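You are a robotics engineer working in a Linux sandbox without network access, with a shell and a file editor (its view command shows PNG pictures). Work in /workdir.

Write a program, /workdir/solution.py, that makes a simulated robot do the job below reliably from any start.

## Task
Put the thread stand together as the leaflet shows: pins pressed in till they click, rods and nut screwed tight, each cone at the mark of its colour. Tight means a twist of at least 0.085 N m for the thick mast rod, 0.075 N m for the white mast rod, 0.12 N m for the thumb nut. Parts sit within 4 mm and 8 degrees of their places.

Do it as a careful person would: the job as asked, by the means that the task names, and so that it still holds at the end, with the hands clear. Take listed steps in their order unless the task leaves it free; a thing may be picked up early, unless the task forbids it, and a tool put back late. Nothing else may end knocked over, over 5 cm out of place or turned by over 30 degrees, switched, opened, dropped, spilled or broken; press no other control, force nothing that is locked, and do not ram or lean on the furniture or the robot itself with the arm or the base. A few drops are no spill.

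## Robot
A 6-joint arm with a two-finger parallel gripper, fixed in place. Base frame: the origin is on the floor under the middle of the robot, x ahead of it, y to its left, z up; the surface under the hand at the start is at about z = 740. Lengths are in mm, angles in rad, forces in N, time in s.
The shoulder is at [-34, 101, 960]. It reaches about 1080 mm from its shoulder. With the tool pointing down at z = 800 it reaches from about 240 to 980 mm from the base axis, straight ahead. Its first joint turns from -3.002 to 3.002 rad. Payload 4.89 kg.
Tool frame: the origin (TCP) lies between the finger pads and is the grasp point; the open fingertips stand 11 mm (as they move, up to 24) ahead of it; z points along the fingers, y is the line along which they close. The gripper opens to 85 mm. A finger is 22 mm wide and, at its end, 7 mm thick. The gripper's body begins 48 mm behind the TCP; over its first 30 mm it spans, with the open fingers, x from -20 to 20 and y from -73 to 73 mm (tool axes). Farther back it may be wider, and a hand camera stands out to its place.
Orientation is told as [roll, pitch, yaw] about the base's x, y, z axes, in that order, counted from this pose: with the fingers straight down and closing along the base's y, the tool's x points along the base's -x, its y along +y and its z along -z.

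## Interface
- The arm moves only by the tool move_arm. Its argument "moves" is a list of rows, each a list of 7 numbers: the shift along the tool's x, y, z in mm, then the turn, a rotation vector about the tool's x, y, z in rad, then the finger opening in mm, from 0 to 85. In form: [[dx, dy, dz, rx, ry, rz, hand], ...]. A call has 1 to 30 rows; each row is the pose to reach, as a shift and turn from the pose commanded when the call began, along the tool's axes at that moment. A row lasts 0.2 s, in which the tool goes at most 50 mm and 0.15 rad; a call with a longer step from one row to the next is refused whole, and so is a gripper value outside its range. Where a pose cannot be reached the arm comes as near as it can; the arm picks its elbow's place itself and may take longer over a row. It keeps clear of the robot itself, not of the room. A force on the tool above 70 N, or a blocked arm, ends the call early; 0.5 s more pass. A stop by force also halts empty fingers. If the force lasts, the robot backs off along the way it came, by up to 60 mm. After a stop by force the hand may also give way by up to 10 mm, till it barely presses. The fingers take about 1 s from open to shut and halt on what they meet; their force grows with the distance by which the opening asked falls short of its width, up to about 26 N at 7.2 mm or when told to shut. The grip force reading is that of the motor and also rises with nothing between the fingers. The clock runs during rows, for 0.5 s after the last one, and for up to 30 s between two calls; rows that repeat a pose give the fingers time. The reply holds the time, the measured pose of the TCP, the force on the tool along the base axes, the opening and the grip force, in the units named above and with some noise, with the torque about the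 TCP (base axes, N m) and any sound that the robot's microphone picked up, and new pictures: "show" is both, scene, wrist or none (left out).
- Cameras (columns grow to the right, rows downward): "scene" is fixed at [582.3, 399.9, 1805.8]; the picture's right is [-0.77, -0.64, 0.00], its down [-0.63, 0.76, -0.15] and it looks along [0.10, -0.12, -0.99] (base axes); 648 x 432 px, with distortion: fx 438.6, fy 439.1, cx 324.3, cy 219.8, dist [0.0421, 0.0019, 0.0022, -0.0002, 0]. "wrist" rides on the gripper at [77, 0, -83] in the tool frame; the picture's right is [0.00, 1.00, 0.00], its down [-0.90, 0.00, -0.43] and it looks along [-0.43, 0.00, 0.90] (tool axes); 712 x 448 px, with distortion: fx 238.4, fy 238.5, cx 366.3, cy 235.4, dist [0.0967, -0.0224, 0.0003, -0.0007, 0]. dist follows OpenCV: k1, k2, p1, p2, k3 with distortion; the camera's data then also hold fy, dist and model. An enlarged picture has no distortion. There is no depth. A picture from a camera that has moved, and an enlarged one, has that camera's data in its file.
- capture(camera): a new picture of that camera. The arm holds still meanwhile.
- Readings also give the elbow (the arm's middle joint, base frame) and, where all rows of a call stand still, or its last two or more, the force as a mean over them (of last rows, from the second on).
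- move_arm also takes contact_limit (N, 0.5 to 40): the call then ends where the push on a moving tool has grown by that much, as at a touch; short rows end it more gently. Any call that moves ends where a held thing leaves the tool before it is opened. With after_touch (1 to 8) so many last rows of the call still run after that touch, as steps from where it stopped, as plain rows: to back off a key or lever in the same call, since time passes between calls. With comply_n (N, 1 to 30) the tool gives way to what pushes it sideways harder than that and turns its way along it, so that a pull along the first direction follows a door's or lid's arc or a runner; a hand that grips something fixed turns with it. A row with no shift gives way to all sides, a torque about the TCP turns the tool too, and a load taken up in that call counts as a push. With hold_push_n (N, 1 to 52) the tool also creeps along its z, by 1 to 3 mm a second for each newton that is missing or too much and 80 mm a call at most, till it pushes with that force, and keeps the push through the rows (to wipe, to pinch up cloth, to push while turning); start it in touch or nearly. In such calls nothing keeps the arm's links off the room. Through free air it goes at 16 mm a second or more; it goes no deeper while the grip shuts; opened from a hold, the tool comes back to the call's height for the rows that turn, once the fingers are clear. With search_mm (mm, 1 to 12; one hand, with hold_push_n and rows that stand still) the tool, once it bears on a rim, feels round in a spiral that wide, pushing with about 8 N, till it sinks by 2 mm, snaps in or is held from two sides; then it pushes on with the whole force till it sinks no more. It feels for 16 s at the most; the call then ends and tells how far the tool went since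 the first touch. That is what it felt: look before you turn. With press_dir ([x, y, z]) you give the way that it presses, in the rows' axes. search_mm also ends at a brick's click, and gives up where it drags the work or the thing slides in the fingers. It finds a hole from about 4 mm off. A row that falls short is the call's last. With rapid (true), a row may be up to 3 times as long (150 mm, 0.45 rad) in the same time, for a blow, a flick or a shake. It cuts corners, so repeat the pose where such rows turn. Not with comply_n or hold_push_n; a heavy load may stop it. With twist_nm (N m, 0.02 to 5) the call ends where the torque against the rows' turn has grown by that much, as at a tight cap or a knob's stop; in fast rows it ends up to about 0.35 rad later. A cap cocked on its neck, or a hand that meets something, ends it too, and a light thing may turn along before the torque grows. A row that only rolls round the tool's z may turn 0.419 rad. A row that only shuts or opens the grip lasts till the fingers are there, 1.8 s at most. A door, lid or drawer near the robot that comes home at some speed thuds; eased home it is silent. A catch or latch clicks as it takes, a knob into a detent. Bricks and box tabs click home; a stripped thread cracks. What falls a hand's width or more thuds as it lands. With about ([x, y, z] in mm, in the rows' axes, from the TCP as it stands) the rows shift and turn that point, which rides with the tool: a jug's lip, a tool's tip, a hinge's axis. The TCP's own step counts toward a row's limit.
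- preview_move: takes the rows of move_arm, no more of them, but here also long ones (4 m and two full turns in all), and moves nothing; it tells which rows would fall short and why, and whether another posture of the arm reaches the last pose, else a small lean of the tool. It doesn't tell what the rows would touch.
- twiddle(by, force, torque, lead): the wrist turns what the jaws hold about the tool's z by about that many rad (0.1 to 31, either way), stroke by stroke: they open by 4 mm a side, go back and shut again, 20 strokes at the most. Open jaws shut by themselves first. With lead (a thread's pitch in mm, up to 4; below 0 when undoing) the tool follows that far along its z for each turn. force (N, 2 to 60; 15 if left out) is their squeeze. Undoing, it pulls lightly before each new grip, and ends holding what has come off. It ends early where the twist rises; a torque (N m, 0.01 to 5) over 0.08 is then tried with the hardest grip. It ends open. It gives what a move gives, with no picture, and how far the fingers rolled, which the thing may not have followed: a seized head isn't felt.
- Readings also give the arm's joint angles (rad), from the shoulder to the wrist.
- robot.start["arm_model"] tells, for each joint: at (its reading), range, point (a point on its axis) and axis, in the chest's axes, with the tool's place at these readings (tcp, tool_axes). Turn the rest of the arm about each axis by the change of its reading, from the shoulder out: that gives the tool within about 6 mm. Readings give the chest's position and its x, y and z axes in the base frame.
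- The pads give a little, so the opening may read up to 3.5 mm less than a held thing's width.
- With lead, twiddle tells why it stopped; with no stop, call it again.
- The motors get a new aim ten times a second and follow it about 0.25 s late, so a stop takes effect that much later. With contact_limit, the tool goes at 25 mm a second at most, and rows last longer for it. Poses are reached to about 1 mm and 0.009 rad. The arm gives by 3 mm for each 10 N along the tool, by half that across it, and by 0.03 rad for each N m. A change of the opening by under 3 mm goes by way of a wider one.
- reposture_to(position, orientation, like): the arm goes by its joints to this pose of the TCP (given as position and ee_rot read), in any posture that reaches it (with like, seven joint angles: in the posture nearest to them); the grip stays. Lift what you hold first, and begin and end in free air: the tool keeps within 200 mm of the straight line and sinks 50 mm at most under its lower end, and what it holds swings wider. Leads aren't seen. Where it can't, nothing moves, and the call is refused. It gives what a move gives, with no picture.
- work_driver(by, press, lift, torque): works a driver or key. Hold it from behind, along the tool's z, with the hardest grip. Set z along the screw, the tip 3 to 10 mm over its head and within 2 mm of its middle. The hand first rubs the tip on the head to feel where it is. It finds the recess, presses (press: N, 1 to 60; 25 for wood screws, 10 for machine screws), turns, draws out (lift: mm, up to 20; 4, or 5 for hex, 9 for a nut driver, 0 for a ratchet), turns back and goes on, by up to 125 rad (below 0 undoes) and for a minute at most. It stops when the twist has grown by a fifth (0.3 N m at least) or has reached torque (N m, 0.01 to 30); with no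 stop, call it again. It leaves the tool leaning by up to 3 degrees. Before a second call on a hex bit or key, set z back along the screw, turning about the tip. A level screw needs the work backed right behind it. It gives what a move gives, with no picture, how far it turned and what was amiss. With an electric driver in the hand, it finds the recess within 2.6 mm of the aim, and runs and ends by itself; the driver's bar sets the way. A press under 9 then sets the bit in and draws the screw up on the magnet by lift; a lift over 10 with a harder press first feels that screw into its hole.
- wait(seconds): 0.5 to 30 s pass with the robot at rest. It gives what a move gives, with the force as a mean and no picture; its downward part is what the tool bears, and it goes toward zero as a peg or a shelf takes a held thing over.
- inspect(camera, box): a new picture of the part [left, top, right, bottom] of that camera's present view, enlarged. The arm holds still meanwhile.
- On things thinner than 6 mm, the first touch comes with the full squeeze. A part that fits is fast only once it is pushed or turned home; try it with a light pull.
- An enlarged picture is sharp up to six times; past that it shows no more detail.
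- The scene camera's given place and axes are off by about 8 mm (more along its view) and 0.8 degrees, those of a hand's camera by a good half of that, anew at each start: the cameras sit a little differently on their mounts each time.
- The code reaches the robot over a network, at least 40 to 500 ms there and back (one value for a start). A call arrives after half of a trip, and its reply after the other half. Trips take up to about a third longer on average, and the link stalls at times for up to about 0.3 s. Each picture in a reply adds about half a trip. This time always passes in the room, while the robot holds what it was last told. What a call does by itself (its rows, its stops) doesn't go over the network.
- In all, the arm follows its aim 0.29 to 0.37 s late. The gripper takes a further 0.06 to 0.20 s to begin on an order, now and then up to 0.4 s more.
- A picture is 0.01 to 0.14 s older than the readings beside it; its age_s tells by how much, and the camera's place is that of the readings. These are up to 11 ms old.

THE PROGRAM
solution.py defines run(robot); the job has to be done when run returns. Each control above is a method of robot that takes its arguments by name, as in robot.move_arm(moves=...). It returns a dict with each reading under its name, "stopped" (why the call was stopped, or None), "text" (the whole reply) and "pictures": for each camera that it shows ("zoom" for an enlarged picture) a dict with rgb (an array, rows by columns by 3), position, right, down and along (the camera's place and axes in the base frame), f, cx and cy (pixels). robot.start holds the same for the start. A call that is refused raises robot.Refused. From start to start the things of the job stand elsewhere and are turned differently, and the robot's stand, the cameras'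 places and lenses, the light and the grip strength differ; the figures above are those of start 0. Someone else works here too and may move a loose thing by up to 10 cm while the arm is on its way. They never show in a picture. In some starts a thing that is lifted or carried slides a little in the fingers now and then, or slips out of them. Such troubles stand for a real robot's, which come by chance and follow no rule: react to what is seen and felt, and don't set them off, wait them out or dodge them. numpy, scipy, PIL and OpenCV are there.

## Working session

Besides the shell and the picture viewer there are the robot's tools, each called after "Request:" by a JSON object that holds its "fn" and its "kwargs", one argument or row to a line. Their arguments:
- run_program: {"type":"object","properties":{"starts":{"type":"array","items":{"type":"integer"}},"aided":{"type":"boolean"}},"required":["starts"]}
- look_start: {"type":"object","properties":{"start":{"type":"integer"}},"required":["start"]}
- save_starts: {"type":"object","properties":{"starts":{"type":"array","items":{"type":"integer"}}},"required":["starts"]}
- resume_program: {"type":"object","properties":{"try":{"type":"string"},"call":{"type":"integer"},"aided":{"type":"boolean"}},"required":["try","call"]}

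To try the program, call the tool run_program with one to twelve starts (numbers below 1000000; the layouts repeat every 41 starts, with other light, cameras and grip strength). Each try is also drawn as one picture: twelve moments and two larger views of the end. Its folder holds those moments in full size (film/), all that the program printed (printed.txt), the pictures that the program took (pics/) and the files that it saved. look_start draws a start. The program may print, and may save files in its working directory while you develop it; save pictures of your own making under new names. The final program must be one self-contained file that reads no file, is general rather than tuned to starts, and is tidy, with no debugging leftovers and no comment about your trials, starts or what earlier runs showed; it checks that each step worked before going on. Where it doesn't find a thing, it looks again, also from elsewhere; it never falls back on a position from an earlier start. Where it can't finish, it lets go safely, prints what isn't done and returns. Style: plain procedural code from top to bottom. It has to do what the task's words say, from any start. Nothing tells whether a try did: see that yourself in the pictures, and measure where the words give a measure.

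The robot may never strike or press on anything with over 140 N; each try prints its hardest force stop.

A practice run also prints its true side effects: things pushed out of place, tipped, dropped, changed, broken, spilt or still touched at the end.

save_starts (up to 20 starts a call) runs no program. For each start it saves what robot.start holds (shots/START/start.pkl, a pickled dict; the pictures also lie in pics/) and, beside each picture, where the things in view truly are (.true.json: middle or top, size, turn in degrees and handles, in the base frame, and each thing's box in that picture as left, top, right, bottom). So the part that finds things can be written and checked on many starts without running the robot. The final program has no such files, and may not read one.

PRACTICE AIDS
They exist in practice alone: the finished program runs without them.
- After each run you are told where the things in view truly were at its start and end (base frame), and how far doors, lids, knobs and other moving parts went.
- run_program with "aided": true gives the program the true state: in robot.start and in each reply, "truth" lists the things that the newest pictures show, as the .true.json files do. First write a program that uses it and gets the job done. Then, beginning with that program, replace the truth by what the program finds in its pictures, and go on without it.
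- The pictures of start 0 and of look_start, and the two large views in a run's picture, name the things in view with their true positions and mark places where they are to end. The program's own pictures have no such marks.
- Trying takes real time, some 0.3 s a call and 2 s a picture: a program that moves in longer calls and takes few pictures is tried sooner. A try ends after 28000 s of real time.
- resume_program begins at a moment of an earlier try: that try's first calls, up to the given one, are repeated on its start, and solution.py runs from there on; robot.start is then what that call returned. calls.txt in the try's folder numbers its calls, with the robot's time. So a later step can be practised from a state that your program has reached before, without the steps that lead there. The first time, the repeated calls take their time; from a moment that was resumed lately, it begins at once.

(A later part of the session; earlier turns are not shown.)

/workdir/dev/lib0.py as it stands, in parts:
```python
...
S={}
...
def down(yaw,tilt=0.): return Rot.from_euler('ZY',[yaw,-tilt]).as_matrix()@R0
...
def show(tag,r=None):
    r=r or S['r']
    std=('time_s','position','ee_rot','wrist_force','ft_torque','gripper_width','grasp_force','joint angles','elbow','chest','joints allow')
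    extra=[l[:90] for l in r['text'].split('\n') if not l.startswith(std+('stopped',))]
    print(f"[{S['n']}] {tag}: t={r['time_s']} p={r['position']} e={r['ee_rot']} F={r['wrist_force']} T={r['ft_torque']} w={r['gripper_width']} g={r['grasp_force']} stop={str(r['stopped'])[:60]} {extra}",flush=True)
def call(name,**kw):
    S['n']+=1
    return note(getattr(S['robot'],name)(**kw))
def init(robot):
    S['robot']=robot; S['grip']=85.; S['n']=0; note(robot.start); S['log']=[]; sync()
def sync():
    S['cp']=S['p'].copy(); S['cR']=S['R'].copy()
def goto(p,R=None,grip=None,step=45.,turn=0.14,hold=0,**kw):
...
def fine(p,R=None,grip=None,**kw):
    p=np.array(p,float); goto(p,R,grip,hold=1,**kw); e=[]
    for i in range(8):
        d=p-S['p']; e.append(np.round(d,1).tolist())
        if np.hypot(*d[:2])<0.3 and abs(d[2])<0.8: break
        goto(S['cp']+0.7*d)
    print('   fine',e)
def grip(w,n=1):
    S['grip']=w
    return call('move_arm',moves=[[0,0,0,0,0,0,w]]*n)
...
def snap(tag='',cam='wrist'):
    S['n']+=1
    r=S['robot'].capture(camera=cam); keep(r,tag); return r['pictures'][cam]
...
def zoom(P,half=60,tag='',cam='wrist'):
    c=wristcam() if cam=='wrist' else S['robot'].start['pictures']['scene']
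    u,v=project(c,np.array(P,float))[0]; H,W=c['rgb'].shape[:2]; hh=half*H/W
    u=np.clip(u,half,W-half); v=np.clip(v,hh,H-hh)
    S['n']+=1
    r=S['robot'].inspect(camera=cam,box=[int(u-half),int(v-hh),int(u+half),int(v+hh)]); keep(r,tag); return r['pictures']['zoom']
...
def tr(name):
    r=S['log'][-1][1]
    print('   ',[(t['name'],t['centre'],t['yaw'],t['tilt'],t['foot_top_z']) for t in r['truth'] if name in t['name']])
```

Request:
{"fn": "resume_program", "kwargs": {
  "try": "runs/005_start0",
  "call": 158,
  "aided": true
}}

```text
start 0: the program ran to its end; ended at 697 s after 128 calls; force stops 0; side effects: none; picture: runs/006_start0/film.png
truly, at the start (base frame, mm): thread stand base middle [722.0, 266.0, 754.0], turned -109.0 degrees; cone holder middle [556.0, 348.0, 758.0], turned 118.0 degrees; red thread cone middle [768.0, 544.0, 782.0], turned 131.0 degrees; cone holder middle [651.0, 464.0, 758.0], turned -66.0 degrees; green thread cone middle [897.0, 390.0, 782.0], turned -51.0 degrees; cone holder middle [848.0, 444.0, 758.0], turned 137.0 degrees; blue thread cone middle [520.0, 544.0, 782.0], turned 170.0 degrees; thread guide ring middle [546.0, 33.0, 746.0], turned -34.0 degrees; spool pin middle [620.0, 120.0, 780.0], turned -99.0 degrees; spool pin middle [664.0, 113.0, 780.0], turned -99.0 degrees; spool pin middle [708.0, 106.0, 780.0], turned -99.0 degrees; thick mast rod middle [763.0, 98.0, 793.0], turned -99.0 degrees; white mast rod middle [817.0, 89.0, 793.0], turned -99.0 degrees; thumb nut middle [868.0, 25.0, 748.0], turned 148.0 degrees
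truly, at the end (base frame, mm): thread stand base middle [721.0, 266.0, 754.0], turned -109.0 degrees; cone holder middle [712.0, 318.0, 774.0], turned 8.0 degrees; red thread cone middle [712.0, 318.0, 798.0], turned -27.0 degrees; cone holder middle [661.0, 387.0, 758.0], turned -77.0 degrees; green thread cone middle [691.0, 233.0, 798.0], turned -17.0 degrees; cone holder middle [848.0, 444.0, 758.0], turned 137.0 degrees; blue thread cone middle [655.0, 569.0, 762.0], turned 122.0 degrees; thread guide ring middle [546.0, 33.0, 746.0], turned -34.0 degrees; spool pin middle [771.0, 248.0, 780.0], turned -102.0 degrees; thick mast rod middle [721.0, 266.0, 805.0], turned -78.0 degrees; white mast rod middle [721.0, 266.0, 890.0], turned -59.0 degrees; thumb nut middle [868.0, 25.0, 748.0], turned 148.0 degrees; pin block middle [718.0, 104.0, 750.0], turned -99.0 degrees; thread stand leaflet middle [1072.0, 206.0, 873.0], turned -99.0 degrees
truly, parts that move: pink kit box wall top turns from 90 (shut) to 0 (open) degrees: -0 at the start, -0 to -0 on the way, -0 at the end; pink kit box right front ear turns from 90 (shut) to 0 (open) degrees: -0 at the start, -0 to -0 on the way, -0 at the end; pink kit box front wall turns from 90 (shut) to 0 (open) degrees: -0 at the start, -0 to -0 on the way, -0 at the end; pink kit box inner wall turns from 90 (shut) to 0 (open) degrees: 0 at the start, 0 to 0 on the way, 0 at the end; pink kit box left front ear turns from 90 (shut) to 0 (open) degrees: -0 at the start, -0 to -0 on the way, -0 at the end
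.0, 233.0, 798.0], -17.0, 0, [756.0, 841.0]), ('blue thread cone', [655.0, 569.0, 762.0], 122.0, 94, [726.0, 798.0])]
    [('red thread cone', [712.0, 318.0, 798.0], -27.0, 0, [756.0, 841.0]), ('green thread cone', [691.0, 233.0, 798.0], -17.0, 0, [756.0, 841.0]), ('blue thread cone', [655.0, 569.0, 762.0], 122.0, 94, [726.0, 798.0])]
   fine [[0.1, 0.5, -0.8], [0.1, 0.4, 0.2], [-0.5, -0.3, 0.2], [-0.5, -0.2, 0.2], [-0.5, -0.2, 0.2], [0.8, -0.4, 0.1], [0.3, 0.3, 0.2], [0.3, 0.2, 0.1]]
[104] grip: t=518.2 p=[817.6, 89.2, 806.7] e=[-0.002, -0.002, -0.155] F=[0.4, -0.5, -0.2] T=[-0.03, 0.01, 0.01] w=16.1 g=25.9 stop=None ['mean force: [-0.33, -0.16, 0.04]']
    [('white mast rod', [816.0, 90.0, 945.0], -90.0, 0, [897.0, 994.0])]
   fine [[-2.1, -1.2, 0.1], [0.3, 0.7, -0.6], [0.2, 0.7, -0.4], [-0.5, -0.1, 0.8], [0.5, 0.7, -0.3], [0.5, -0.5, 0.1], [0.3, 0.7, 0.4], [0.0, -0.7, -0.1]]
[119] touch: t=534.0 p=[721.8, 265.7, 909.8] e=[0.0, -0.002, 0.299] F=[0.9, -0.7, 0.3] T=[0.02, -0.01, 0.02] w=15.3 g=26.2 stop=stopped in row 6: the force on the tool changed by as much a []
    [('white mast rod', [721.0, 266.0, 896.0], -63.0, 0, [848.0, 944.0])]
[121] twiddle: t=598.2 p=[721.7, 265.8, 907.3] e=[0.004, -0.009, -2.498] F=[-0.2, -0.5, -0.4] T=[0.01, 0.02, 0.0] w=24.5 g=0.1 stop=None ['mean force: [-0.19, -0.09, -0.14]', 'fingers rolled: 18.5', 'strokes: 7']
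    [('thick mast rod', [721.0, 266.0, 805.0], -76.0, 0, [756.0, 853.0]), ('white mast rod', [721.0, 266.0, 893.0], -43.0, 0, [845.0, 941.0])]
    [('thread stand base', [721.0, 266.0, 754.0], -109.0, 0, [740.0, 768.0])]
[123] twiddle: t=660.5 p=[721.2, 265.8, 905.5] e=[0.0, -0.005, -2.498] F=[-0.4, 0.4, -0.1] T=[0.0, -0.02, 0.01] w=24.5 g=0.0 stop=None ['mean force: [-0.14, -0.08, -0.15]', 'fingers rolled: 15.708', 'strokes: 6']
    [('thick mast rod', [721.0, 266.0, 805.0], -76.0, 0, [756.0, 853.0]), ('white mast rod', [721.0, 266.0, 890.0], 140.0, 0, [842.0, 938.0])]
    [('thread stand base', [721.0, 266.0, 754.0], -109.0, 0, [740.0, 768.0])]
[125] twiddle: t=694.5 p=[721.4, 266.0, 905.6] e=[-0.004, 0.01, 0.3] F=[0.1, 0.7, 0.5] T=[0.01, 0.05, -0.02] w=24.5 g=0.1 stop=the twist at the wrist rose to the torque asked for ['mean force: [0.12, 0.11, -0.07]', 'fingers rolled: 3.176', 'strokes: 4']
    [('thick mast rod', [721.0, 266.0, 805.0], -78.0, 0, [756.0, 853.0]), ('white mast rod', [721.0, 266.0, 890.0], -59.0, 0, [842.0, 938.0])]
    [('thread stand base', [721.0, 266.0, 754.0], -109.0, 0, [740.0, 768.0])]
```

```bash
cd /workdir; R=runs/006_start0; sed -e 's/T=\[[^]]*\] //' $R/printed.txt | cut -c1-250 | head -36
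```

```text
   fine [[-3.0, -0.3, 0.1], [-1.0, 0.3, 0.0], [-0.2, -0.6, 0.0], [-0.3, -0.5, 0.0], [-0.3, -0.5, 0.0], [0.5, -0.3, 0.2], [0.5, -0.3, 0.1], [0.5, -0.3, 0.1]]
[12] down: t=396.7 p=[769.2, 543.9, 808.1] e=[-0.001, -0.002, 1.407] F=[0.8, 0.0, -0.2] w=70.5 g=0.1 stop=None []
[13] grip: t=398.9 p=[769.1, 544.0, 808.3] e=[-0.001, -0.003, 1.407] F=[0.2, 0.3, -0.1] w=43.7 g=25.6 stop=None ['mean force: [-0.08, -0.02, 0.09]']
[15] lift: t=401.3 p=[768.7, 543.5, 958.3] e=[-0.005, -0.005, 1.407] F=[-1.0, -0.4, 0.2] w=43.7 g=26.2 stop=None []
    [('red thread cone', [769.0, 544.0, 932.0], 132.0, 0, [890.0, 975.0]), ('green thread cone', [897.0, 390.0, 782.0], -51.0, 0, [740.0, 825.0]), ('blue thread cone', [520.0, 544.0, 782.0], 170.0, 0, [740.0, 825.0])]
   fine [[-2.8, -2.9, 1.8], [-0.9, -0.8, -0.6], [-0.4, 0.6, 0.0], [0.2, 0.1, 0.4]]
[21] over: t=410.8 p=[711.2, 316.8, 889.6] e=[0.001, 0.002, -1.384] F=[-0.2, -0.4, 0.2] w=43.7 g=25.2 stop=None []
[23] touch: t=416.6 p=[712.9, 317.7, 825.0] e=[0.0, 0.002, -1.386] F=[-0.2, -1.1, 0.4] w=43.3 g=24.6 stop=stopped in row 24: the force on the tool changed by as much  []
    [('red thread cone', [713.0, 318.0, 799.0], -27.0, 1, [756.0, 842.0]), ('green thread cone', [897.0, 390.0, 782.0], -51.0, 0, [740.0, 825.0]), ('blue thread cone', [520.0, 544.0, 782.0], 170.0, 0, [740.0, 825.0])]
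    [('red thread cone', [712.0, 318.0, 798.0], -27.0, 0, [756.0, 841.0]), ('green thread cone', [897.0, 390.0, 782.0], -51.0, 0, [740.0, 825.0]), ('blue thread cone', [520.0, 544.0, 782.0], 170.0, 0, [740.0, 825.0])]
   fine [[29.8, 10.0, 0.9], [8.5, 9.1, -0.6], [0.9, 4.3, 0.0], [-1.0, 1.6, 0.2], [-0.5, 0.6, -0.5], [-0.3, 0.5, 0.2], [-0.2, -0.9, -0.7], [-1.1, 0.4, -0.5]]
[39] down: t=436.1 p=[901.4, 383.7, 807.3] e=[0.003, -0.01, 0.157] F=[0.0, -0.6, 1.2] w=70.6 g=0.1 stop=None []
[40] grip: t=438.3 p=[901.3, 383.7, 807.6] e=[0.003, -0.01, 0.157] F=[0.1, -0.2, -0.2] w=44.1 g=25.6 stop=None ['mean force: [0.02, -0.07, 0.11]']
[42] lift: t=440.5 p=[871.7, 372.7, 960.1] e=[0.003, -0.01, 0.157] F=[-0.1, 0.1, -1.0] w=44.1 g=25.5 stop=None []
    [('red thread cone', [712.0, 318.0, 798.0], -27.0, 0, [756.0, 841.0]), ('green thread cone', [870.0, 372.0, 935.0], -50.0, 0, [893.0, 978.0]), ('blue thread cone', [520.0, 544.0, 782.0], 170.0, 0, [740.0, 825.0])]
   fine [[62.2, -55.0, 1.4], [30.1, -8.0, 1.9], [11.3, 4.4, -0.2], [3.3, 3.6, 0.3], [0.4, 2.5, 0.0], [-0.7, 0.2, -0.2], [-0.0, 0.8, -1.1], [0.1, 0.5, 0.5]]
[53] over: t=453.4 p=[681.8, 232.7, 890.6] e=[-0.003, -0.007, 0.443] F=[0.4, -0.2, -0.5] w=43.4 g=24.9 stop=None []
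[55] touch: t=456.9 p=[666.7, 246.4, 870.3] e=[-0.003, -0.014, 0.443] F=[1.5, -1.0, -0.5] w=43.2 g=23.8 stop=stopped in row 12: the force on the tool changed by as much  []
    [('red thread cone', [712.0, 318.0, 798.0], -27.0, 0, [756.0, 841.0]), ('green thread cone', [665.0, 245.0, 845.0], -30.0, 2, [801.0, 888.0]), ('blue thread cone', [520.0, 544.0, 782.0], 170.0, 0, [740.0, 825.0])]
    [('red thread cone', [712.0, 318.0, 798.0], -27.0, 0, [756.0, 841.0]), ('green thread cone', [691.0, 233.0, 798.0], -17.0, 0, [756.0, 841.0]), ('blue thread cone', [520.0, 544.0, 782.0], 170.0, 0, [740.0, 825.0])]
   fine [[-0.5, 1.0, -0.9], [0.9, -0.4, -0.1], [0.0, -1.2, -0.2], [-0.6, -0.3, -0.1], [0.3, 0.3, 0.0], [0.3, 0.3, 0.1], [0.3, 0.3, 0.1], [0.3, 0.3, 0.1]]
[71] down: t=476.4 p=[520.6, 544.3, 807.8] e=[0.005, 0.002, 1.405] F=[-0.2, -0.2, 0.1] w=70.1 g=0.0 stop=None []
[72] grip: t=478.6 p=[520.7, 544.3, 807.8] e=[0.005, 0.0, 1.405] F=[0.2, -0.5, -0.1] w=43.3 g=25.3 stop=None ['mean force: [-0.03, 0.01, -0.04]']
[74] lift: t=480.9 p=[521.2, 543.7, 959.8] e=[0.005, 0.002, 1.405] F=[-0.5, -1.1, -0.7] w=43.3 g=25.1 stop=None []
    [('red thread cone', [712.0, 318.0, 798.0], -27.0, 0, [756.0, 841.0]), ('green thread cone', [691.0, 233.0, 798.0], -17.0, 0, [756.0, 841.0]), ('blue thread cone', [521.0, 543.0, 934.0], 170.0, 0, [892.0, 977.0])]
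   fine [[0.1, -2.8, 0.0], [-0.4, -0.8, 0.3], [-0.3, -0.9, 0.4], [0.2, 0.7, 0.1], [0.2, -1.0, 0.3], [0.3, 0.6, 0.2], [-0.4, -0.3, -0.9], [0.3, 0.7, 0.4]]
[85] over: t=493.5 p=[770.2, 248.4, 889.7] e=[0.007, 0.007, 0.634] F=[0.3, 0.2, -0.7] w=0.0 g=16.3 stop=None []
[87] touch: t=498.5 p=[770.3, 250.8, 839.0] e=[0.007, 0.007, 0.634] F=[-0.2, 0.4, -0.2] w=0.0 g=15.8 stop=stopped in row 20: the force on the tool changed by as much  []
    [('red thread cone', [712.0, 318.0, 798.0], -27.0, 0, [756.0, 841.0]), ('green thread cone', [691.0, 233.0, 798.0], -17.0, 0, [756.0, 841.0]), ('blue thread cone', [655.0, 569.0, 762.0], 122.0, 94, [726.0, 798.0])]
    [('red thread cone', [712.0, 318.0, 798.0], -27.0, 0, [756.0, 841.0]), ('green thread cone', [691.0, 233.0, 798.0], -17.0, 0, [756.0, 841.0]), ('blue thread cone', [655.0, 569.0, 762.0], 122.0, 94, [726.0, 798.0])]
   fine [[0.1, 0.5, -0.8], [0.1, 0.4, 0.2], [-0.5, -0.3, 0.2], [-0.5, -0.2, 0.2], [-0.5, -0.2, 0.2], [0.8, -0.4, 0.1], [0.3, 0.3, 0.2], [0.3, 0.2, 0.1]]
[104] grip: t=518.2 p=[817.6, 89.2, 806.7] e=[-0.002, -0.002, -0.155] F=[0.4, -0.5, -0.2] w=16.1 g=25.9 stop=None ['mean force: [-0.33, -0.16, 0.04]']
    [('white mast rod', [816.0, 90.0, 945.0], -90.0, 0, [897.0, 994.0])]
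   fine [[-2.1, -1.2, 0.1], [0.3, 0.7, -0.6], [0.2, 0.7, -0.4], [-0.5, -0.1, 0.8], [0.5, 0.7, -0.3], [0.5, -0.5, 0.1], [0.3, 0.7, 0.4], [0.0, -0.7, -0.1]]
[119] touch: t=534.0 p=[721.8, 265.7, 909.8] e=[0.0, -0.002, 0.299] F=[0.9, -0.7, 0.3] w=15.3 g=26.2 stop=stopped in row 6: the force on the tool changed by as much a []
    [('white mast rod', [721.0, 266.0, 896.0], -63.0, 0, [848.0, 944.0])]
```

View /workdir/runs/006_start0/film.png

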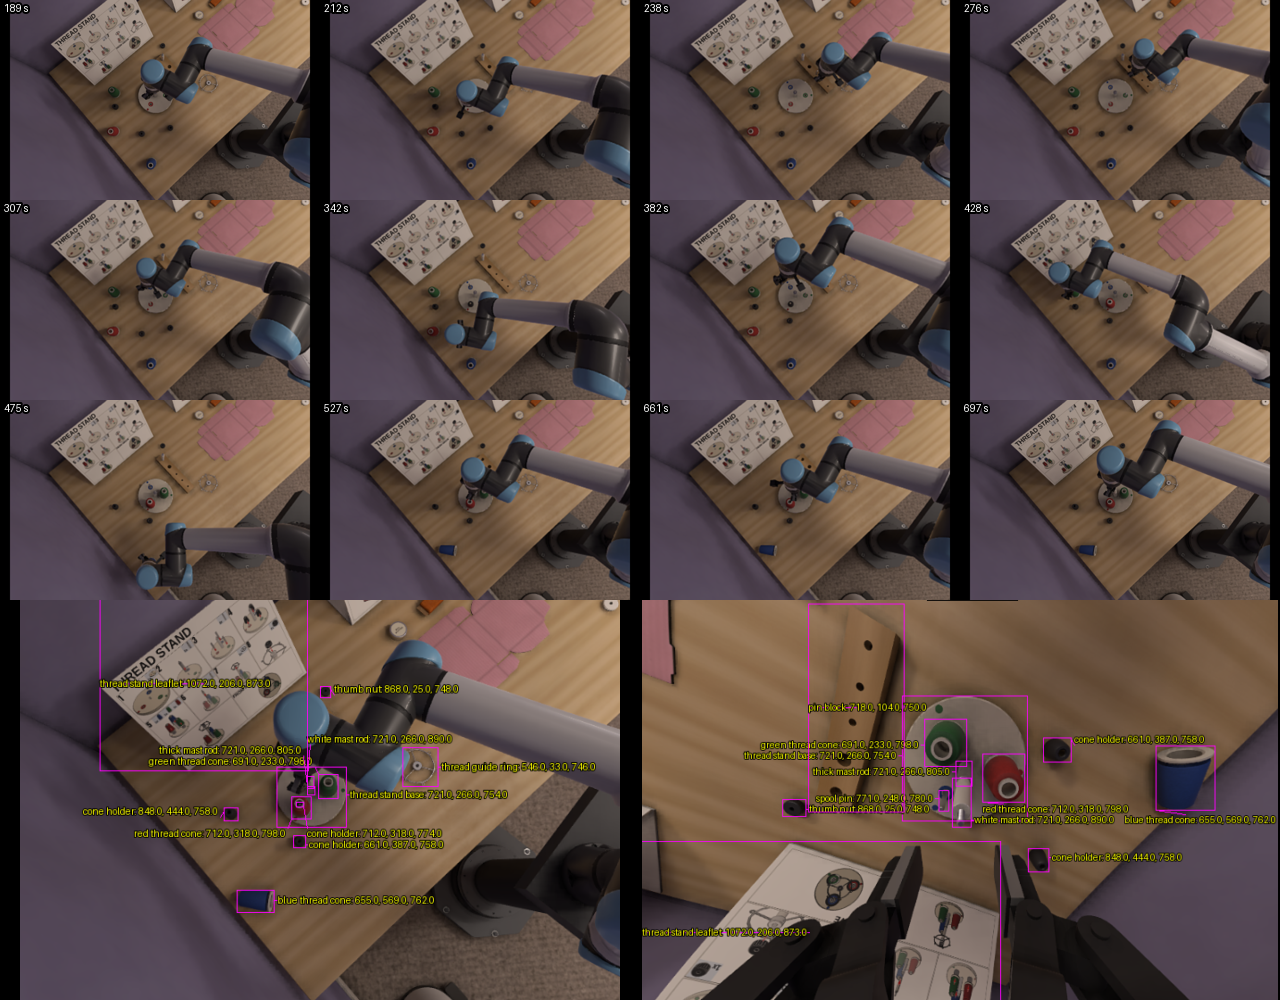

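```bash
cd /workdir; cat > dev/e5.py <<'EOF'
def run(robot):
    init(robot)
    goto([700,250,900],down(0.),hold=2)
    def lg():
        print(np.round(S['cp'],2).tolist(), np.round(S['p']-S['cp'],2).tolist(), S['r']['ee_rot'], S['r']['joint angles'])
    for ax in (1,0,2):
        print('axis',ax)
        for sg in (1,-1):
            for i in range(12):
                d=np.zeros(3); d[ax]=0.3*sg
                goto(S['cp']+d); lg()
    print('descend')
    for i in range(10):
        goto(S['cp']+[0,0,-4]); lg()
    print('same')
    for i in range(3):
        goto(S['cp']); lg()
    print(robot.preview_move(moves=[[-300,0,0,0,0,0,85]])['text'])
    goto([850,250,900]); r=goto([1000,250,900],step=20); print(r['text']); r=goto(S['cp']+[-10,0,0]); print(r['text'])
    sync()
    goto([600,450,960],down(1.414),0); goto(S['cp'],down(1.414,0.9)); show('tilt')
    r=goto(S['cp']+300*np.array([np.cos(1.414),np.sin(1.414),0]),step=10,contact_limit=3); show('wall')
    goto(S['cp']-100*np.array([np.cos(1.414),np.sin(1.414),0]))
EOF
cat dev/lib0.py dev/e5.py > solution.py
```

```text
(no output)
```

Request:
{"fn": "run_program", "kwargs": {
  "starts": [0],
  "aided": true
}}

```text
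start 0: the program ran to its end; ended at 107 s after 94 calls; force stops 0; side effects: none; picture: runs/007_start0/film.png
truly, at the start (base frame, mm): thread stand base middle [722.0, 266.0, 754.0], turned -109.0 degrees; cone holder middle [556.0, 348.0, 758.0], turned 118.0 degrees; red thread cone middle [768.0, 544.0, 782.0], turned 131.0 degrees; cone holder middle [651.0, 464.0, 758.0], turned -66.0 degrees; green thread cone middle [897.0, 390.0, 782.0], turned -51.0 degrees; cone holder middle [848.0, 444.0, 758.0], turned 137.0 degrees; blue thread cone middle [520.0, 544.0, 782.0], turned 170.0 degrees; thread guide ring middle [546.0, 33.0, 746.0], turned -34.0 degrees; spool pin middle [620.0, 120.0, 780.0], turned -99.0 degrees; spool pin middle [664.0, 113.0, 780.0], turned -99.0 degrees; spool pin middle [708.0, 106.0, 780.0], turned -99.0 degrees; thick mast rod middle [763.0, 98.0, 793.0], turned -99.0 degrees; white mast rod middle [817.0, 89.0, 793.0], turned -99.0 degrees; thumb nut middle [868.0, 25.0, 748.0], turned 148.0 degrees
truly, at the end (base frame, mm): thread stand base middle [722.0, 266.0, 754.0], turned -109.0 degrees; red thread cone middle [768.0, 544.0, 782.0], turned 131.0 degrees; green thread cone middle [897.0, 390.0, 782.0], turned -51.0 degrees; cone holder middle [848.0, 444.0, 758.0], turned 137.0 degrees; blue thread cone middle [520.0, 544.0, 782.0], turned 170.0 degrees; thread guide ring middle [546.0, 33.0, 746.0], turned -34.0 degrees; spool pin middle [620.0, 120.0, 780.0], turned -99.0 degrees; spool pin middle [664.0, 113.0, 780.0], turned -99.0 degrees; spool pin middle [708.0, 106.0, 780.0], turned -99.0 degrees; thick mast rod middle [763.0, 98.0, 793.0], turned -99.0 degrees; white mast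 rod middle [817.0, 89.0, 793.0], turned -99.0 degrees; thumb nut middle [868.0, 25.0, 748.0], turned 148.0 degrees
571, 0.176]
[700.0, 250.0, 884.0] [0.5, -0.2, 0.5] [0.0, 0.0, 0.0] [0.175, 0.576, 0.0, 1.501, 2.077, 1.571, 0.175]
[700.0, 250.0, 880.0] [0.0, 0.4, 0.4] [0.0, 0.0, 0.0] [0.176, 0.579, 0.0, 1.506, 2.086, 1.571, 0.176]
[700.0, 250.0, 876.0] [-0.1, 0.6, -0.8] [0.0, 0.0, 0.0] [0.176, 0.586, 0.0, 1.51, 2.096, 1.571, 0.176]
[700.0, 250.0, 872.0] [-0.1, 0.5, 0.1] [0.0, 0.0, 0.0] [0.176, 0.59, 0.0, 1.513, 2.103, 1.571, 0.176]
[700.0, 250.0, 868.0] [-0.1, 0.2, -0.3] [0.0, 0.0, 0.0] [0.176, 0.595, 0.0, 1.517, 2.112, 1.571, 0.176]
[700.0, 250.0, 864.0] [0.1, 0.3, -0.2] [0.0, 0.0, 0.0] [0.176, 0.6, 0.0, 1.52, 2.121, 1.571, 0.176]
[700.0, 250.0, 860.0] [0.2, 0.2, 0.9] [0.0, 0.0, 0.0] [0.176, 0.604, 0.0, 1.524, 2.128, 1.571, 0.176]
same
[700.0, 250.0, 860.0] [0.2, 0.2, 1.0] [0.0, 0.0, 0.0] [0.176, 0.604, 0.0, 1.524, 2.128, 1.571, 0.176]
[700.0, 250.0, 860.0] [0.2, 0.2, 1.0] [0.0, 0.0, 0.0] [0.176, 0.604, 0.0, 1.524, 2.128, 1.571, 0.176]
[700.0, 250.0, 860.0] [0.2, 0.2, 1.0] [0.0, 0.0, 0.0] [0.176, 0.604, 0.0, 1.524, 2.128, 1.571, 0.176]
would fall short: row 1 (row 1: joint 3 at its end (1 is at the shoulder); short by 57.0 mm and 0.0 rad; no clear posture reaches the last pose from here)
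time_s: 91.0
position: [933.0, 249.7, 899.0]
ee_rot: [0.0, -0.005, 0.0]
wrist_force: [-0.1, 1.1, -0.1]
ft_torque: [-0.01, 0.03, 0.03]
gripper_width: 85.3
grasp_force: 0.1
joint angles: [0.131, 1.339, 0.0, 0.021, 1.363, 1.571, 0.131]
elbow: [469.7, 60.9, 1060.0]
out of reach, approached as far as the arm can: row 5 (row 5: joint 3 at its end (1 is at the shoulder); short by 10.0 mm and 0.0 rad)
joints allow a turn about the tool's z of: [2.793, -3.142]
chest position: [-0.2, -0.2, 959.9]
chest axes: [[1.0, 0.0, 0.0], [0.0, 1.0, 0.0], [0.0, 0.0, 1.0]]
time_s: 92.0
position: [923.0, 249.5, 899.9]
ee_rot: [0.0, -0.004, 0.0]
wrist_force: [-0.4, 0.3, 1.3]
ft_torque: [-0.02, -0.02, 0.04]
gripper_width: 85.3
grasp_force: 0.0
joint angles: [0.133, 1.204, 0.0, 0.293, 1.501, 1.571, 0.133]
elbow: [451.9, 60.4, 1109.8]
joints allow a turn about the tool's z of: [2.793, -3.142]
chest position: [-0.3, -0.2, 959.9]
chest axes: [[1.0, 0.0, 0.0001], [0.0, 1.0, 0.0], [-0.0001, 0.0, 1.0]]
[91] tilt: t=97.2 p=[600.3, 450.0, 959.0] e=[0.004, -0.897, 1.411] F=[0.4, -1.1, 0.8] T=[0.0, 0.0, 0.0] w=0.0 g=17.3 stop=None []
[92] wall: t=105.4 p=[627.6, 624.9, 959.3] e=[-0.002, -0.902, 1.415] F=[0.0, -1.4, -0.6] T=[0.05, 0.0, -0.05] w=0.0 g=17.1 stop=stopped in row 19: the force on the tool changed by as much  []
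```

```bash
cd /workdir; R=$(ls -d runs/* | tail -1); cut -c1-220 $R/printed.txt | head -100
```

```text
axis 1
[700.0, 250.3, 900.0] [-0.3, -0.9, -0.5] [0.0, 0.0, 0.0] [0.175, 0.557, 0.0, 1.489, 2.046, 1.571, 0.175]
[700.0, 250.6, 900.0] [0.2, -0.6, -0.6] [0.0, 0.0, 0.0] [0.176, 0.559, 0.0, 1.485, 2.044, 1.571, 0.176]
[700.0, 250.9, 900.0] [-0.3, -0.1, -0.3] [0.0, 0.0, 0.0] [0.178, 0.559, 0.0, 1.487, 2.044, 1.571, 0.176]
[700.0, 251.2, 900.0] [-0.3, -0.4, -0.4] [0.0, 0.0, 0.0] [0.176, 0.559, 0.0, 1.487, 2.044, 1.571, 0.176]
[700.0, 251.5, 900.0] [0.3, -0.0, -0.6] [0.0, 0.0, 0.0] [0.178, 0.56, 0.0, 1.484, 2.042, 1.571, 0.178]
[700.0, 251.8, 900.0] [-0.3, 0.2, 0.8] [0.0, 0.0, 0.0] [0.18, 0.559, 0.0, 1.484, 2.042, 1.571, 0.178]
[700.0, 252.1, 900.0] [-0.2, -0.1, 0.6] [0.0, 0.0, 0.0] [0.18, 0.559, 0.0, 1.484, 2.042, 1.571, 0.178]
[700.0, 252.4, 900.0] [-0.1, -0.3, -0.7] [0.0, 0.0, 0.0] [0.18, 0.56, 0.0, 1.484, 2.044, 1.571, 0.178]
[700.0, 252.7, 900.0] [-0.1, -0.6, -0.6] [0.0, 0.0, 0.0] [0.18, 0.56, 0.0, 1.484, 2.044, 1.571, 0.178]
[700.0, 253.0, 900.0] [0.0, 0.4, -0.5] [0.0, 0.0, 0.0] [0.182, 0.562, 0.0, 1.482, 2.042, 1.571, 0.182]
[700.0, 253.3, 900.0] [0.0, 0.1, -0.5] [0.0, 0.0, 0.0] [0.182, 0.56, 0.0, 1.482, 2.042, 1.571, 0.182]
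[700.0, 253.6, 900.0] [0.0, -0.2, -0.5] [0.0, 0.0, 0.0] [0.182, 0.56, 0.0, 1.482, 2.042, 1.571, 0.182]
[700.0, 253.3, 900.0] [0.0, 0.1, -0.5] [0.0, 0.0, 0.0] [0.182, 0.56, 0.0, 1.482, 2.042, 1.571, 0.182]
[700.0, 253.0, 900.0] [0.0, 0.4, -0.5] [0.0, 0.0, 0.0] [0.182, 0.56, 0.0, 1.482, 2.042, 1.571, 0.182]
[700.0, 252.7, 900.0] [0.6, -0.1, 0.3] [0.0, 0.0, 0.0] [0.18, 0.56, 0.0, 1.48, 2.04, 1.571, 0.18]
[700.0, 252.4, 900.0] [0.7, 0.4, -0.6] [0.0, 0.0, 0.0] [0.18, 0.562, 0.0, 1.48, 2.042, 1.571, 0.18]
[700.0, 252.1, 900.0] [-0.2, 1.4, -0.6] [0.0, 0.0, 0.0] [0.182, 0.56, 0.0, 1.482, 2.042, 1.571, 0.182]
[700.0, 251.8, 900.0] [-0.5, 1.0, -0.3] [0.0, 0.0, 0.0] [0.18, 0.559, 0.0, 1.485, 2.044, 1.571, 0.18]
[700.0, 251.5, 900.0] [0.0, 0.4, -0.4] [0.0, 0.0, 0.0] [0.18, 0.56, 0.0, 1.484, 2.044, 1.571, 0.178]
[700.0, 251.2, 900.0] [0.0, 0.7, -0.4] [0.0, 0.0, 0.0] [0.18, 0.56, 0.0, 1.484, 2.044, 1.571, 0.178]
[700.0, 250.9, 900.0] [0.0, 1.0, -0.4] [0.0, 0.0, 0.0] [0.18, 0.56, 0.0, 1.484, 2.044, 1.571, 0.178]
[700.0, 250.6, 900.0] [-0.3, -0.1, -0.4] [0.0, 0.0, 0.0] [0.176, 0.559, 0.0, 1.487, 2.044, 1.571, 0.176]
[700.0, 250.3, 900.0] [-0.3, 0.2, -0.5] [0.0, 0.0, 0.0] [0.176, 0.559, 0.0, 1.487, 2.044, 1.571, 0.176]
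[700.0, 250.0, 900.0] [0.5, -0.4, -0.3] [0.0, 0.0, 0.0] [0.176, 0.559, 0.0, 1.485, 2.044, 1.571, 0.175]
axis 0
[700.3, 250.0, 900.0] [0.2, -0.4, -0.3] [0.0, 0.0, 0.0] [0.176, 0.559, 0.0, 1.485, 2.044, 1.571, 0.175]
[700.6, 250.0, 900.0] [-0.1, -0.3, -0.3] [0.0, 0.0, 0.0] [0.176, 0.559, 0.0, 1.485, 2.044, 1.571, 0.175]
[700.9, 250.0, 900.0] [-0.4, -0.3, -0.3] [0.0, 0.0, 0.0] [0.176, 0.559, 0.0, 1.485, 2.044, 1.571, 0.175]
[701.2, 250.0, 900.0] [-0.7, -0.4, -0.3] [0.0, 0.0, 0.0] [0.176, 0.559, 0.0, 1.485, 2.044, 1.571, 0.175]
[701.5, 250.0, 900.0] [-0.4, 0.5, -0.4] [0.0, 0.0, 0.0] [0.176, 0.56, 0.0, 1.482, 2.042, 1.571, 0.176]
[701.8, 250.0, 900.0] [-0.8, 0.5, -0.3] [0.0, 0.0, 0.0] [0.176, 0.56, 0.0, 1.482, 2.042, 1.571, 0.176]
[702.1, 250.0, 900.0] [0.6, 0.5, -0.4] [0.0, 0.0, 0.0] [0.176, 0.564, 0.0, 1.477, 2.04, 1.571, 0.176]
[702.4, 250.0, 900.0] [0.3, 0.5, -0.3] [0.0, 0.0, 0.0] [0.176, 0.564, 0.0, 1.477, 2.04, 1.571, 0.176]
[702.7, 250.0, 900.0] [0.0, 0.5, -0.3] [0.0, 0.0, 0.0] [0.176, 0.564, 0.0, 1.477, 2.04, 1.571, 0.176]
[703.0, 250.0, 900.0] [-0.3, 0.5, -0.3] [0.0, 0.0, 0.0] [0.176, 0.564, 0.0, 1.477, 2.04, 1.571, 0.176]
[703.3, 250.0, 900.0] [0.5, 0.0, 0.6] [0.0, 0.0, 0.0] [0.175, 0.565, 0.0, 1.471, 2.037, 1.571, 0.175]
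[703.6, 250.0, 900.0] [0.2, 0.0, 0.6] [0.0, 0.0, 0.0] [0.175, 0.565, 0.0, 1.471, 2.037, 1.571, 0.175]
[703.3, 250.0, 900.0] [0.4, 0.0, 0.6] [0.0, 0.0, 0.0] [0.175, 0.565, 0.0, 1.471, 2.037, 1.571, 0.175]
[703.0, 250.0, 900.0] [-0.4, 0.1, -0.3] [0.0, 0.0, 0.0] [0.176, 0.564, 0.0, 1.478, 2.04, 1.571, 0.176]
[702.7, 250.0, 900.0] [-0.2, 0.0, -0.4] [0.0, 0.0, 0.0] [0.176, 0.564, 0.0, 1.478, 2.04, 1.571, 0.176]
[702.4, 250.0, 900.0] [0.1, 0.0, -0.4] [0.0, 0.0, 0.0] [0.176, 0.564, 0.0, 1.478, 2.04, 1.571, 0.176]
[702.1, 250.0, 900.0] [0.4, 0.0, -0.4] [0.0, 0.0, 0.0] [0.176, 0.564, 0.0, 1.478, 2.04, 1.571, 0.176]
[701.8, 250.0, 900.0] [0.7, 0.0, -0.4] [0.0, 0.0, 0.0] [0.176, 0.564, 0.0, 1.478, 2.04, 1.571, 0.176]
[701.5, 250.0, 900.0] [0.4, -0.4, -0.4] [0.0, 0.0, 0.0] [0.175, 0.562, 0.0, 1.48, 2.042, 1.571, 0.175]
[701.2, 250.0, 900.0] [0.7, -0.3, -0.5] [0.0, 0.0, 0.0] [0.175, 0.562, 0.0, 1.48, 2.042, 1.571, 0.175]
[700.9, 250.0, 900.0] [1.0, -0.3, -0.5] [0.0, 0.0, 0.0] [0.175, 0.562, 0.0, 1.48, 2.042, 1.571, 0.175]
[700.6, 250.0, 900.0] [-0.1, 0.0, -0.4] [0.0, 0.0, 0.0] [0.176, 0.559, 0.0, 1.485, 2.044, 1.571, 0.175]
[700.3, 250.0, 900.0] [0.2, 0.0, -0.5] [0.0, 0.0, 0.0] [0.176, 0.559, 0.0, 1.485, 2.044, 1.571, 0.175]
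[700.0, 250.0, 900.0] [0.5, 0.0, -0.5] [0.0, 0.0, 0.0] [0.176, 0.559, 0.0, 1.485, 2.044, 1.571, 0.175]
axis 2
[700.0, 250.0, 900.3] [0.4, -0.1, 0.4] [0.0, 0.0, 0.0] [0.176, 0.559, 0.0, 1.484, 2.042, 1.571, 0.175]
[700.0, 250.0, 900.6] [0.4, -0.1, 0.0] [0.0, 0.0, 0.0] [0.176, 0.559, 0.0, 1.484, 2.042, 1.571, 0.175]
[700.0, 250.0, 900.9] [0.4, -0.1, -0.3] [0.0, 0.0, 0.0] [0.176, 0.559, 0.0, 1.484, 2.042, 1.571, 0.175]
[700.0, 250.0, 901.2] [-0.1, 0.6, 0.5] [0.0, 0.0, 0.0] [0.176, 0.555, 0.0, 1.484, 2.04, 1.571, 0.176]
[700.0, 250.0, 901.5] [0.0, 0.6, 0.0] [0.0, 0.0, 0.0] [0.176, 0.557, 0.0, 1.484, 2.04, 1.571, 0.176]
[700.0, 250.0, 901.8] [0.0, 0.6, -0.3] [0.0, 0.0, 0.0] [0.176, 0.557, 0.0, 1.484, 2.04, 1.571, 0.176]
[700.0, 250.0, 902.1] [-0.2, 0.5, 0.7] [0.0, 0.0, 0.0] [0.176, 0.555, 0.0, 1.484, 2.039, 1.571, 0.176]
[700.0, 250.0, 902.4] [-0.2, 0.5, 0.3] [0.0, 0.0, 0.0] [0.176, 0.555, 0.0, 1.484, 2.039, 1.571, 0.176]
[700.0, 250.0, 902.7] [-0.2, 0.5, 0.0] [0.0, 0.0, 0.0] [0.176, 0.555, 0.0, 1.484, 2.039, 1.571, 0.176]
[700.0, 250.0, 903.0] [0.5, -0.4, -0.6] [0.0, 0.0, 0.0] [0.176, 0.555, 0.0, 1.482, 2.037, 1.571, 0.175]
[700.0, 250.0, 903.3] [0.5, -0.3, -0.8] [0.0, 0.0, 0.0] [0.176, 0.555, 0.0, 1.482, 2.037, 1.571, 0.175]
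[700.0, 250.0, 903.6] [0.5, -0.3, -1.2] [0.0, 0.0, 0.0] [0.176, 0.555, 0.0, 1.482, 2.037, 1.571, 0.175]
[700.0, 250.0, 903.3] [1.2, 0.4, 0.4] [0.0, 0.0, 0.0] [0.176, 0.557, 0.0, 1.477, 2.033, 1.571, 0.176]
[700.0, 250.0, 903.0] [1.2, 0.4, -0.2] [0.0, 0.0, 0.0] [0.176, 0.559, 0.0, 1.478, 2.035, 1.571, 0.176]
[700.0, 250.0, 902.7] [1.2, 0.4, 0.2] [0.0, 0.0, 0.0] [0.176, 0.557, 0.0, 1.478, 2.035, 1.571, 0.176]
[700.0, 250.0, 902.4] [1.2, 0.5, -0.9] [0.0, 0.0, 0.0] [0.176, 0.559, 0.0, 1.48, 2.039, 1.571, 0.176]
[700.0, 250.0, 902.1] [-0.3, 0.5, -0.3] [0.0, 0.0, 0.0] [0.176, 0.555, 0.0, 1.484, 2.04, 1.571, 0.176]
[700.0, 250.0, 901.8] [-0.2, 0.5, -0.2] [0.0, 0.0, 0.0] [0.176, 0.557, 0.0, 1.484, 2.04, 1.571, 0.176]
[700.0, 250.0, 901.5] [-0.2, 0.5, 0.2] [0.0, 0.0, 0.0] [0.176, 0.557, 0.0, 1.484, 2.04, 1.571, 0.176]
[700.0, 250.0, 901.2] [0.6, 1.3, -0.9] [0.0, 0.0, 0.0] [0.178, 0.559, 0.0, 1.482, 2.04, 1.571, 0.178]
[700.0, 250.0, 900.9] [-0.2, 0.7, -0.1] [0.0, 0.0, 0.0] [0.176, 0.557, 0.0, 1.485, 2.042, 1.571, 0.176]
[700.0, 250.0, 900.6] [-0.2, 0.7, 0.0] [0.0, 0.0, 0.0] [0.176, 0.557, 0.0, 1.485, 2.042, 1.571, 0.176]
[700.0, 250.0, 900.3] [-0.2, 0.7, 0.4] [0.0, 0.0, 0.0] [0.176, 0.557, 0.0, 1.485, 2.042, 1.571, 0.176]
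[700.0, 250.0, 900.0] [-0.2, 0.7, 0.7] [0.0, 0.0, 0.0] [0.176, 0.557, 0.0, 1.485, 2.042, 1.571, 0.176]
descend
[700.0, 250.0, 896.0] [-0.2, 0.5, 0.4] [0.0, 0.0, 0.0] [0.176, 0.562, 0.0, 1.489, 2.051, 1.571, 0.176]
[700.0, 250.0, 892.0] [0.0, 0.4, -0.7] [0.0, 0.0, 0.0] [0.176, 0.567, 0.0, 1.494, 2.061, 1.571, 0.176]
[700.0, 250.0, 888.0] [0.1, 0.4, 0.3] [0.0, 0.0, 0.0] [0.176, 0.571, 0.0, 1.497, 2.068, 1.571, 0.176]
[700.0, 250.0, 884.0] [0.5, -0.2, 0.5] [0.0, 0.0, 0.0] [0.175, 0.576, 0.0, 1.501, 2.077, 1.571, 0.175]
[700.0, 250.0, 880.0] [0.0, 0.4, 0.4] [0.0, 0.0, 0.0] [0.176, 0.579, 0.0, 1.506, 2.086, 1.571, 0.176]
[700.0, 250.0, 876.0] [-0.1, 0.6, -0.8] [0.0, 0.0, 0.0] [0.176, 0.586, 0.0, 1.51, 2.096, 1.571, 0.176]
[700.0, 250.0, 872.0] [-0.1, 0.5, 0.1] [0.0, 0.0, 0.0] [0.176, 0.59, 0.0, 1.513, 2.103, 1.571, 0.176]
[700.0, 250.0, 868.0] [-0.1, 0.2, -0.3] [0.0, 0.0, 0.0] [0.176, 0.595, 0.0, 1.517, 2.112, 1.571, 0.176]
[700.0, 250.0, 864.0] [0.1, 0.3, -0.2] [0.0, 0.0, 0.0] [0.176, 0.6, 0.0, 1.52, 2.121, 1.571, 0.176]
[700.0, 250.0, 860.0] [0.2, 0.2, 0.9] [0.0, 0.0, 0.0] [0.176, 0.604, 0.0, 1.524, 2.128, 1.571, 0.176]
same
[700.0, 250.0, 860.0] [0.2, 0.2, 1.0] [0.0, 0.0, 0.0] [0.176, 0.604, 0.0, 1.524, 2.128, 1.571, 0.176]
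[700.0, 250.0, 860.0] [0.2, 0.2, 1.0] [0.0, 0.0, 0.0] [0.176, 0.604, 0.0, 1.524, 2.128, 1.571, 0.176]
[700.0, 250.0, 860.0] [0.2, 0.2, 1.0] [0.0, 0.0, 0.0] [0.176, 0.604, 0.0, 1.524, 2.128, 1.571, 0.176]
would fall short: row 1 (row 1: joint 3 at its end (1 is at the shoulder); short by 57.0 mm and 0.0 rad; no clear posture reaches the last pose from here)
time_s: 91.0
position: [933.0, 249.7, 899.0]
ee_rot: [0.0, -0.005, 0.0]
wrist_force: [-0.1, 1.1, -0.1]
ft_torque: [-0.01, 0.03, 0.03]
gripper_width: 85.3
grasp_force: 0.1
joint angles: [0.131, 1.339, 0.0, 0.021, 1.363, 1.571, 0.131]
elbow: [469.7, 60.9, 1060.0]
```

```bash
cd /workdir; cat > dev/e6.py <<'EOF'
def where(name):
    snap(cam='scene'); return [t for t in S['log'][-1][1]['truth'] if name in t['name']][0]
def screw(tq):
    for i in range(5):
        r=call('twiddle',by=25,force=25,torque=tq,lead=1.0); show('twiddle'); snap(); tr('rod'); tr('base'); tr('ring'); tr('nut')
        if r['stopped']: break
    sync(); S['grip']=S['r']['gripper_width']+6
def run(robot):
    init(robot)
    B=np.array([721.3,265.9]); w=(817,89)
    goto([*S['p'][:2],960]); goto([*w,960],down(-0.157),40); goto([*w,860]); fine([*w,806],step=20); grip(0); show('grip')
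    goto([*w,960],step=30); snap(); tr('white')
    goto([*B,960],down(0.3)); fine([*B,918])
    goto([*B,895],step=2,contact_limit=3); show('touch')
    screw(0.1)
    goto([*B,1000]); goto([500,-100,1000],down(0.))
    t=where('ring'); print(t); c=np.array(t['centre'][:2])
    goto([*c,860],down(0.),45); snap(); tr('ring')
    t=[t for t in S['log'][-1][1]['truth'] if 'ring' in t['name']][0]; c=np.array(t['centre'][:2])
    spoke=np.radians(t['yaw']+120+90-90)
    yaw=(spoke+np.pi/3)%(2*np.pi/3)-np.pi/3
    u=np.array([np.cos(yaw),np.sin(yaw)])
    goto([*(c+6*u),800],down(yaw),32); fine([*(c+6*u),780]); snap(); zoom([*c,750],70)
    goto([*(c+6*u),764],step=2,contact_limit=3); show('down'); zoom([*c,750],70)
    off=S['R'].T@(np.array([*c,740])-S['p']); print('off',off)
    grip(0); show('grip'); zoom([*c,750],70); tr('ring')
    goto(S['cp']+[0,0,230],step=25); zoom(S['p']+[0,0,-20],100); tr('ring')
    R=down(np.radians(41)); tgt=np.array([*B,943.])-R@off
    goto(tgt+[0,0,25],R); fine(tgt); zoom([*B,940],70); tr('ring')
    goto(tgt-[0,0,35],step=2,contact_limit=3); show('touch'); zoom([*B,920],70); tr('ring')
    grip(34); goto(S['cp']+[0,0,60]); zoom([*B,920],70); tr('ring')
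    goto([800,60,1000],down(0.)); goto([850,20,860],down(0.),50); snap()
    t=[t for t in S['log'][-1][1]['truth'] if 'nut' in t['name']][0]; c=np.array(t['centre'][:2]); print(t)
    goto([*c,800],down(0.)); fine([*c,767],step=15); grip(0); show('grip'); snap()
    goto(S['cp']+[0,0,230],step=25); snap(); tr('nut')
    goto([*B,997],down(0.3)); fine([*B,970]); zoom([*B,940],70)
    goto([*B,940],step=2,contact_limit=3); show('touch'); zoom([*B,940],70); tr('nut')
    screw(0.14)
    for tq in (0.17,0.2,0.25,0.3,0.4): print(tq); screw(tq)
    goto(S['cp']+[0,0,50]); snap()
EOF
cat dev/lib0.py dev/e6.py > solution.py
```

```text
(no output)
```

Request:
{"fn": "resume_program", "kwargs": {
  "try": "runs/004_start0",
  "call": 27,
  "aided": true
}}

```text
start 0: the program ran to its end; ended at 702 s after 95 calls; force stops 0; side effects: none; picture: runs/008_start0/film.png
truly, at the start (base frame, mm): thread stand base middle [722.0, 266.0, 754.0], turned -109.0 degrees; cone holder middle [556.0, 348.0, 758.0], turned 118.0 degrees; red thread cone middle [768.0, 544.0, 782.0], turned 131.0 degrees; cone holder middle [651.0, 464.0, 758.0], turned -66.0 degrees; green thread cone middle [897.0, 390.0, 782.0], turned -51.0 degrees; cone holder middle [848.0, 444.0, 758.0], turned 137.0 degrees; blue thread cone middle [520.0, 544.0, 782.0], turned 170.0 degrees; thread guide ring middle [546.0, 33.0, 746.0], turned -34.0 degrees; spool pin middle [620.0, 120.0, 780.0], turned -99.0 degrees; spool pin middle [664.0, 113.0, 780.0], turned -99.0 degrees; spool pin middle [708.0, 106.0, 780.0], turned -99.0 degrees; thick mast rod middle [763.0, 98.0, 793.0], turned -99.0 degrees; white mast rod middle [817.0, 89.0, 793.0], turned -99.0 degrees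; thumb nut middle [868.0, 25.0, 748.0], turned 148.0 degrees
truly, at the end (base frame, mm): thread stand base middle [721.0, 266.0, 754.0], turned -109.0 degrees; cone holder middle [556.0, 348.0, 758.0], turned 118.0 degrees; red thread cone middle [768.0, 544.0, 782.0], turned 131.0 degrees; cone holder middle [651.0, 464.0, 758.0], turned -66.0 degrees; green thread cone middle [897.0, 390.0, 782.0], turned -51.0 degrees; cone holder middle [848.0, 444.0, 758.0], turned 137.0 degrees; blue thread cone middle [520.0, 544.0, 782.0], turned 170.0 degrees; thread guide ring middle [722.0, 266.0, 923.0], turned 15.0 degrees; spool pin middle [619.0, 120.0, 780.0], turned -99.0 degrees; spool pin middle [664.0, 113.0, 780.0], turned -99.0 degrees; spool pin middle [708.0, 106.0, 780.0], turned -99.0 degrees; thick mast rod middle [721.0, 266.0, 805.0], turned -90.0 degrees; white mast rod middle [721.0, 266.0, 890.0], turned -87.0 degrees; thumb nut middle [721.0, 266.0, 937.0], turned 82.0 degrees; pin block middle [718.0, 105.0, 750.0], turned -99.0 degrees; thread stand leaflet middle [1072.0, 206.0, 873.0], turned -99.0 degrees
truly, parts that move: pink kit box inner wall turns from 90 (shut) to 0 (open) degrees: 0 at the start, 0 to 0 on the way, 0 at the end; pink kit box right front ear turns from 90 (shut) to 0 (open) degrees: -0 at the start, -0 to -0 on the way, -0 at the end; pink kit box right side turns from 90 (shut) to 0 (open) degrees: -0 at the start, -0 to -0 on the way, -0 at the end; pink kit box left front ear turns from 90 (shut) to 0 (open) degrees: -0 at the start, -0 to -0 on the way, -0 at the end
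2
[86] twiddle: t=628.7 p=[721.7, 266.0, 956.5] e=[0.002, 0.01, -0.141] F=[-0.3, -0.4, 0.1] T=[-0.01, 0.02, -0.01] w=38.3 g=0.0 stop=the twist at the wrist rose to the torque asked for ['mean force: [0.02, 0.03, -0.13]', 'fingers rolled: 0.017', 'strokes: 2']
    [('thick mast rod', [721.0, 266.0, 805.0], -90.0, 0, [756.0, 853.0]), ('white mast rod', [721.0, 266.0, 890.0], -86.0, 0, [842.0, 938.0])]
    [('thread stand base', [721.0, 266.0, 754.0], -109.0, 0, [740.0, 768.0])]
    [('thread guide ring', [722.0, 266.0, 923.0], 17.0, 0, [917.0, 929.0])]
    [('thumb nut', [721.0, 266.0, 937.0], 104.0, 0, [929.0, 945.0])]
0.25
[88] twiddle: t=641.8 p=[721.7, 265.9, 956.5] e=[0.002, 0.01, -0.314] F=[-0.7, 0.2, 0.3] T=[0.0, -0.01, 0.02] w=38.3 g=0.1 stop=the twist at the wrist rose to the torque asked for ['mean force: [0.0, -0.15, 0.06]', 'fingers rolled: 0.122', 'strokes: 2']
    [('thick mast rod', [721.0, 266.0, 805.0], -90.0, 0, [756.0, 853.0]), ('white mast rod', [721.0, 266.0, 890.0], -85.0, 0, [842.0, 938.0])]
    [('thread stand base', [721.0, 266.0, 754.0], -109.0, 0, [740.0, 768.0])]
    [('thread guide ring', [722.0, 266.0, 923.0], 18.0, 0, [917.0, 929.0])]
    [('thumb nut', [721.0, 266.0, 937.0], 95.0, 0, [929.0, 945.0])]
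0.3
[90] twiddle: t=654.9 p=[721.6, 265.8, 956.5] e=[0.0, 0.01, -0.478] F=[0.3, -0.1, -0.1] T=[0.02, -0.01, -0.02] w=38.3 g=0.1 stop=the twist at the wrist rose to the torque asked for ['mean force: [-0.07, -0.17, 0.08]', 'fingers rolled: 0.0', 'strokes: 2']
    [('thick mast rod', [721.0, 266.0, 805.0], -90.0, 0, [756.0, 853.0]), ('white mast rod', [721.0, 266.0, 890.0], -86.0, 0, [842.0, 938.0])]
    [('thread stand base', [721.0, 266.0, 754.0], -109.0, 0, [740.0, 768.0])]
    [('thread guide ring', [722.0, 266.0, 923.0], 16.0, 0, [917.0, 929.0])]
    [('thumb nut', [721.0, 266.0, 937.0], 87.0, 0, [929.0, 945.0])]
0.4
[92] twiddle: t=700.3 p=[721.3, 265.9, 956.1] e=[0.002, 0.005, -0.555] F=[1.2, -0.2, -0.5] T=[0.02, 0.01, 0.04] w=38.3 g=0.0 stop=the twist at the wrist rose to the torque asked for ['mean force: [0.04, -0.19, 0.11]', 'fingers rolled: 2.566', 'strokes: 6']
    [('thick mast rod', [721.0, 266.0, 805.0], -90.0, 0, [756.0, 853.0]), ('white mast rod', [721.0, 266.0, 890.0], -87.0, 0, [842.0, 938.0])]
    [('thread stand base', [721.0, 266.0, 754.0], -109.0, 0, [740.0, 768.0])]
    [('thread guide ring', [722.0, 266.0, 923.0], 15.0, 0, [917.0, 929.0])]
    [('thumb nut', [721.0, 266.0, 937.0], 82.0, 0, [929.0, 945.0])]
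```

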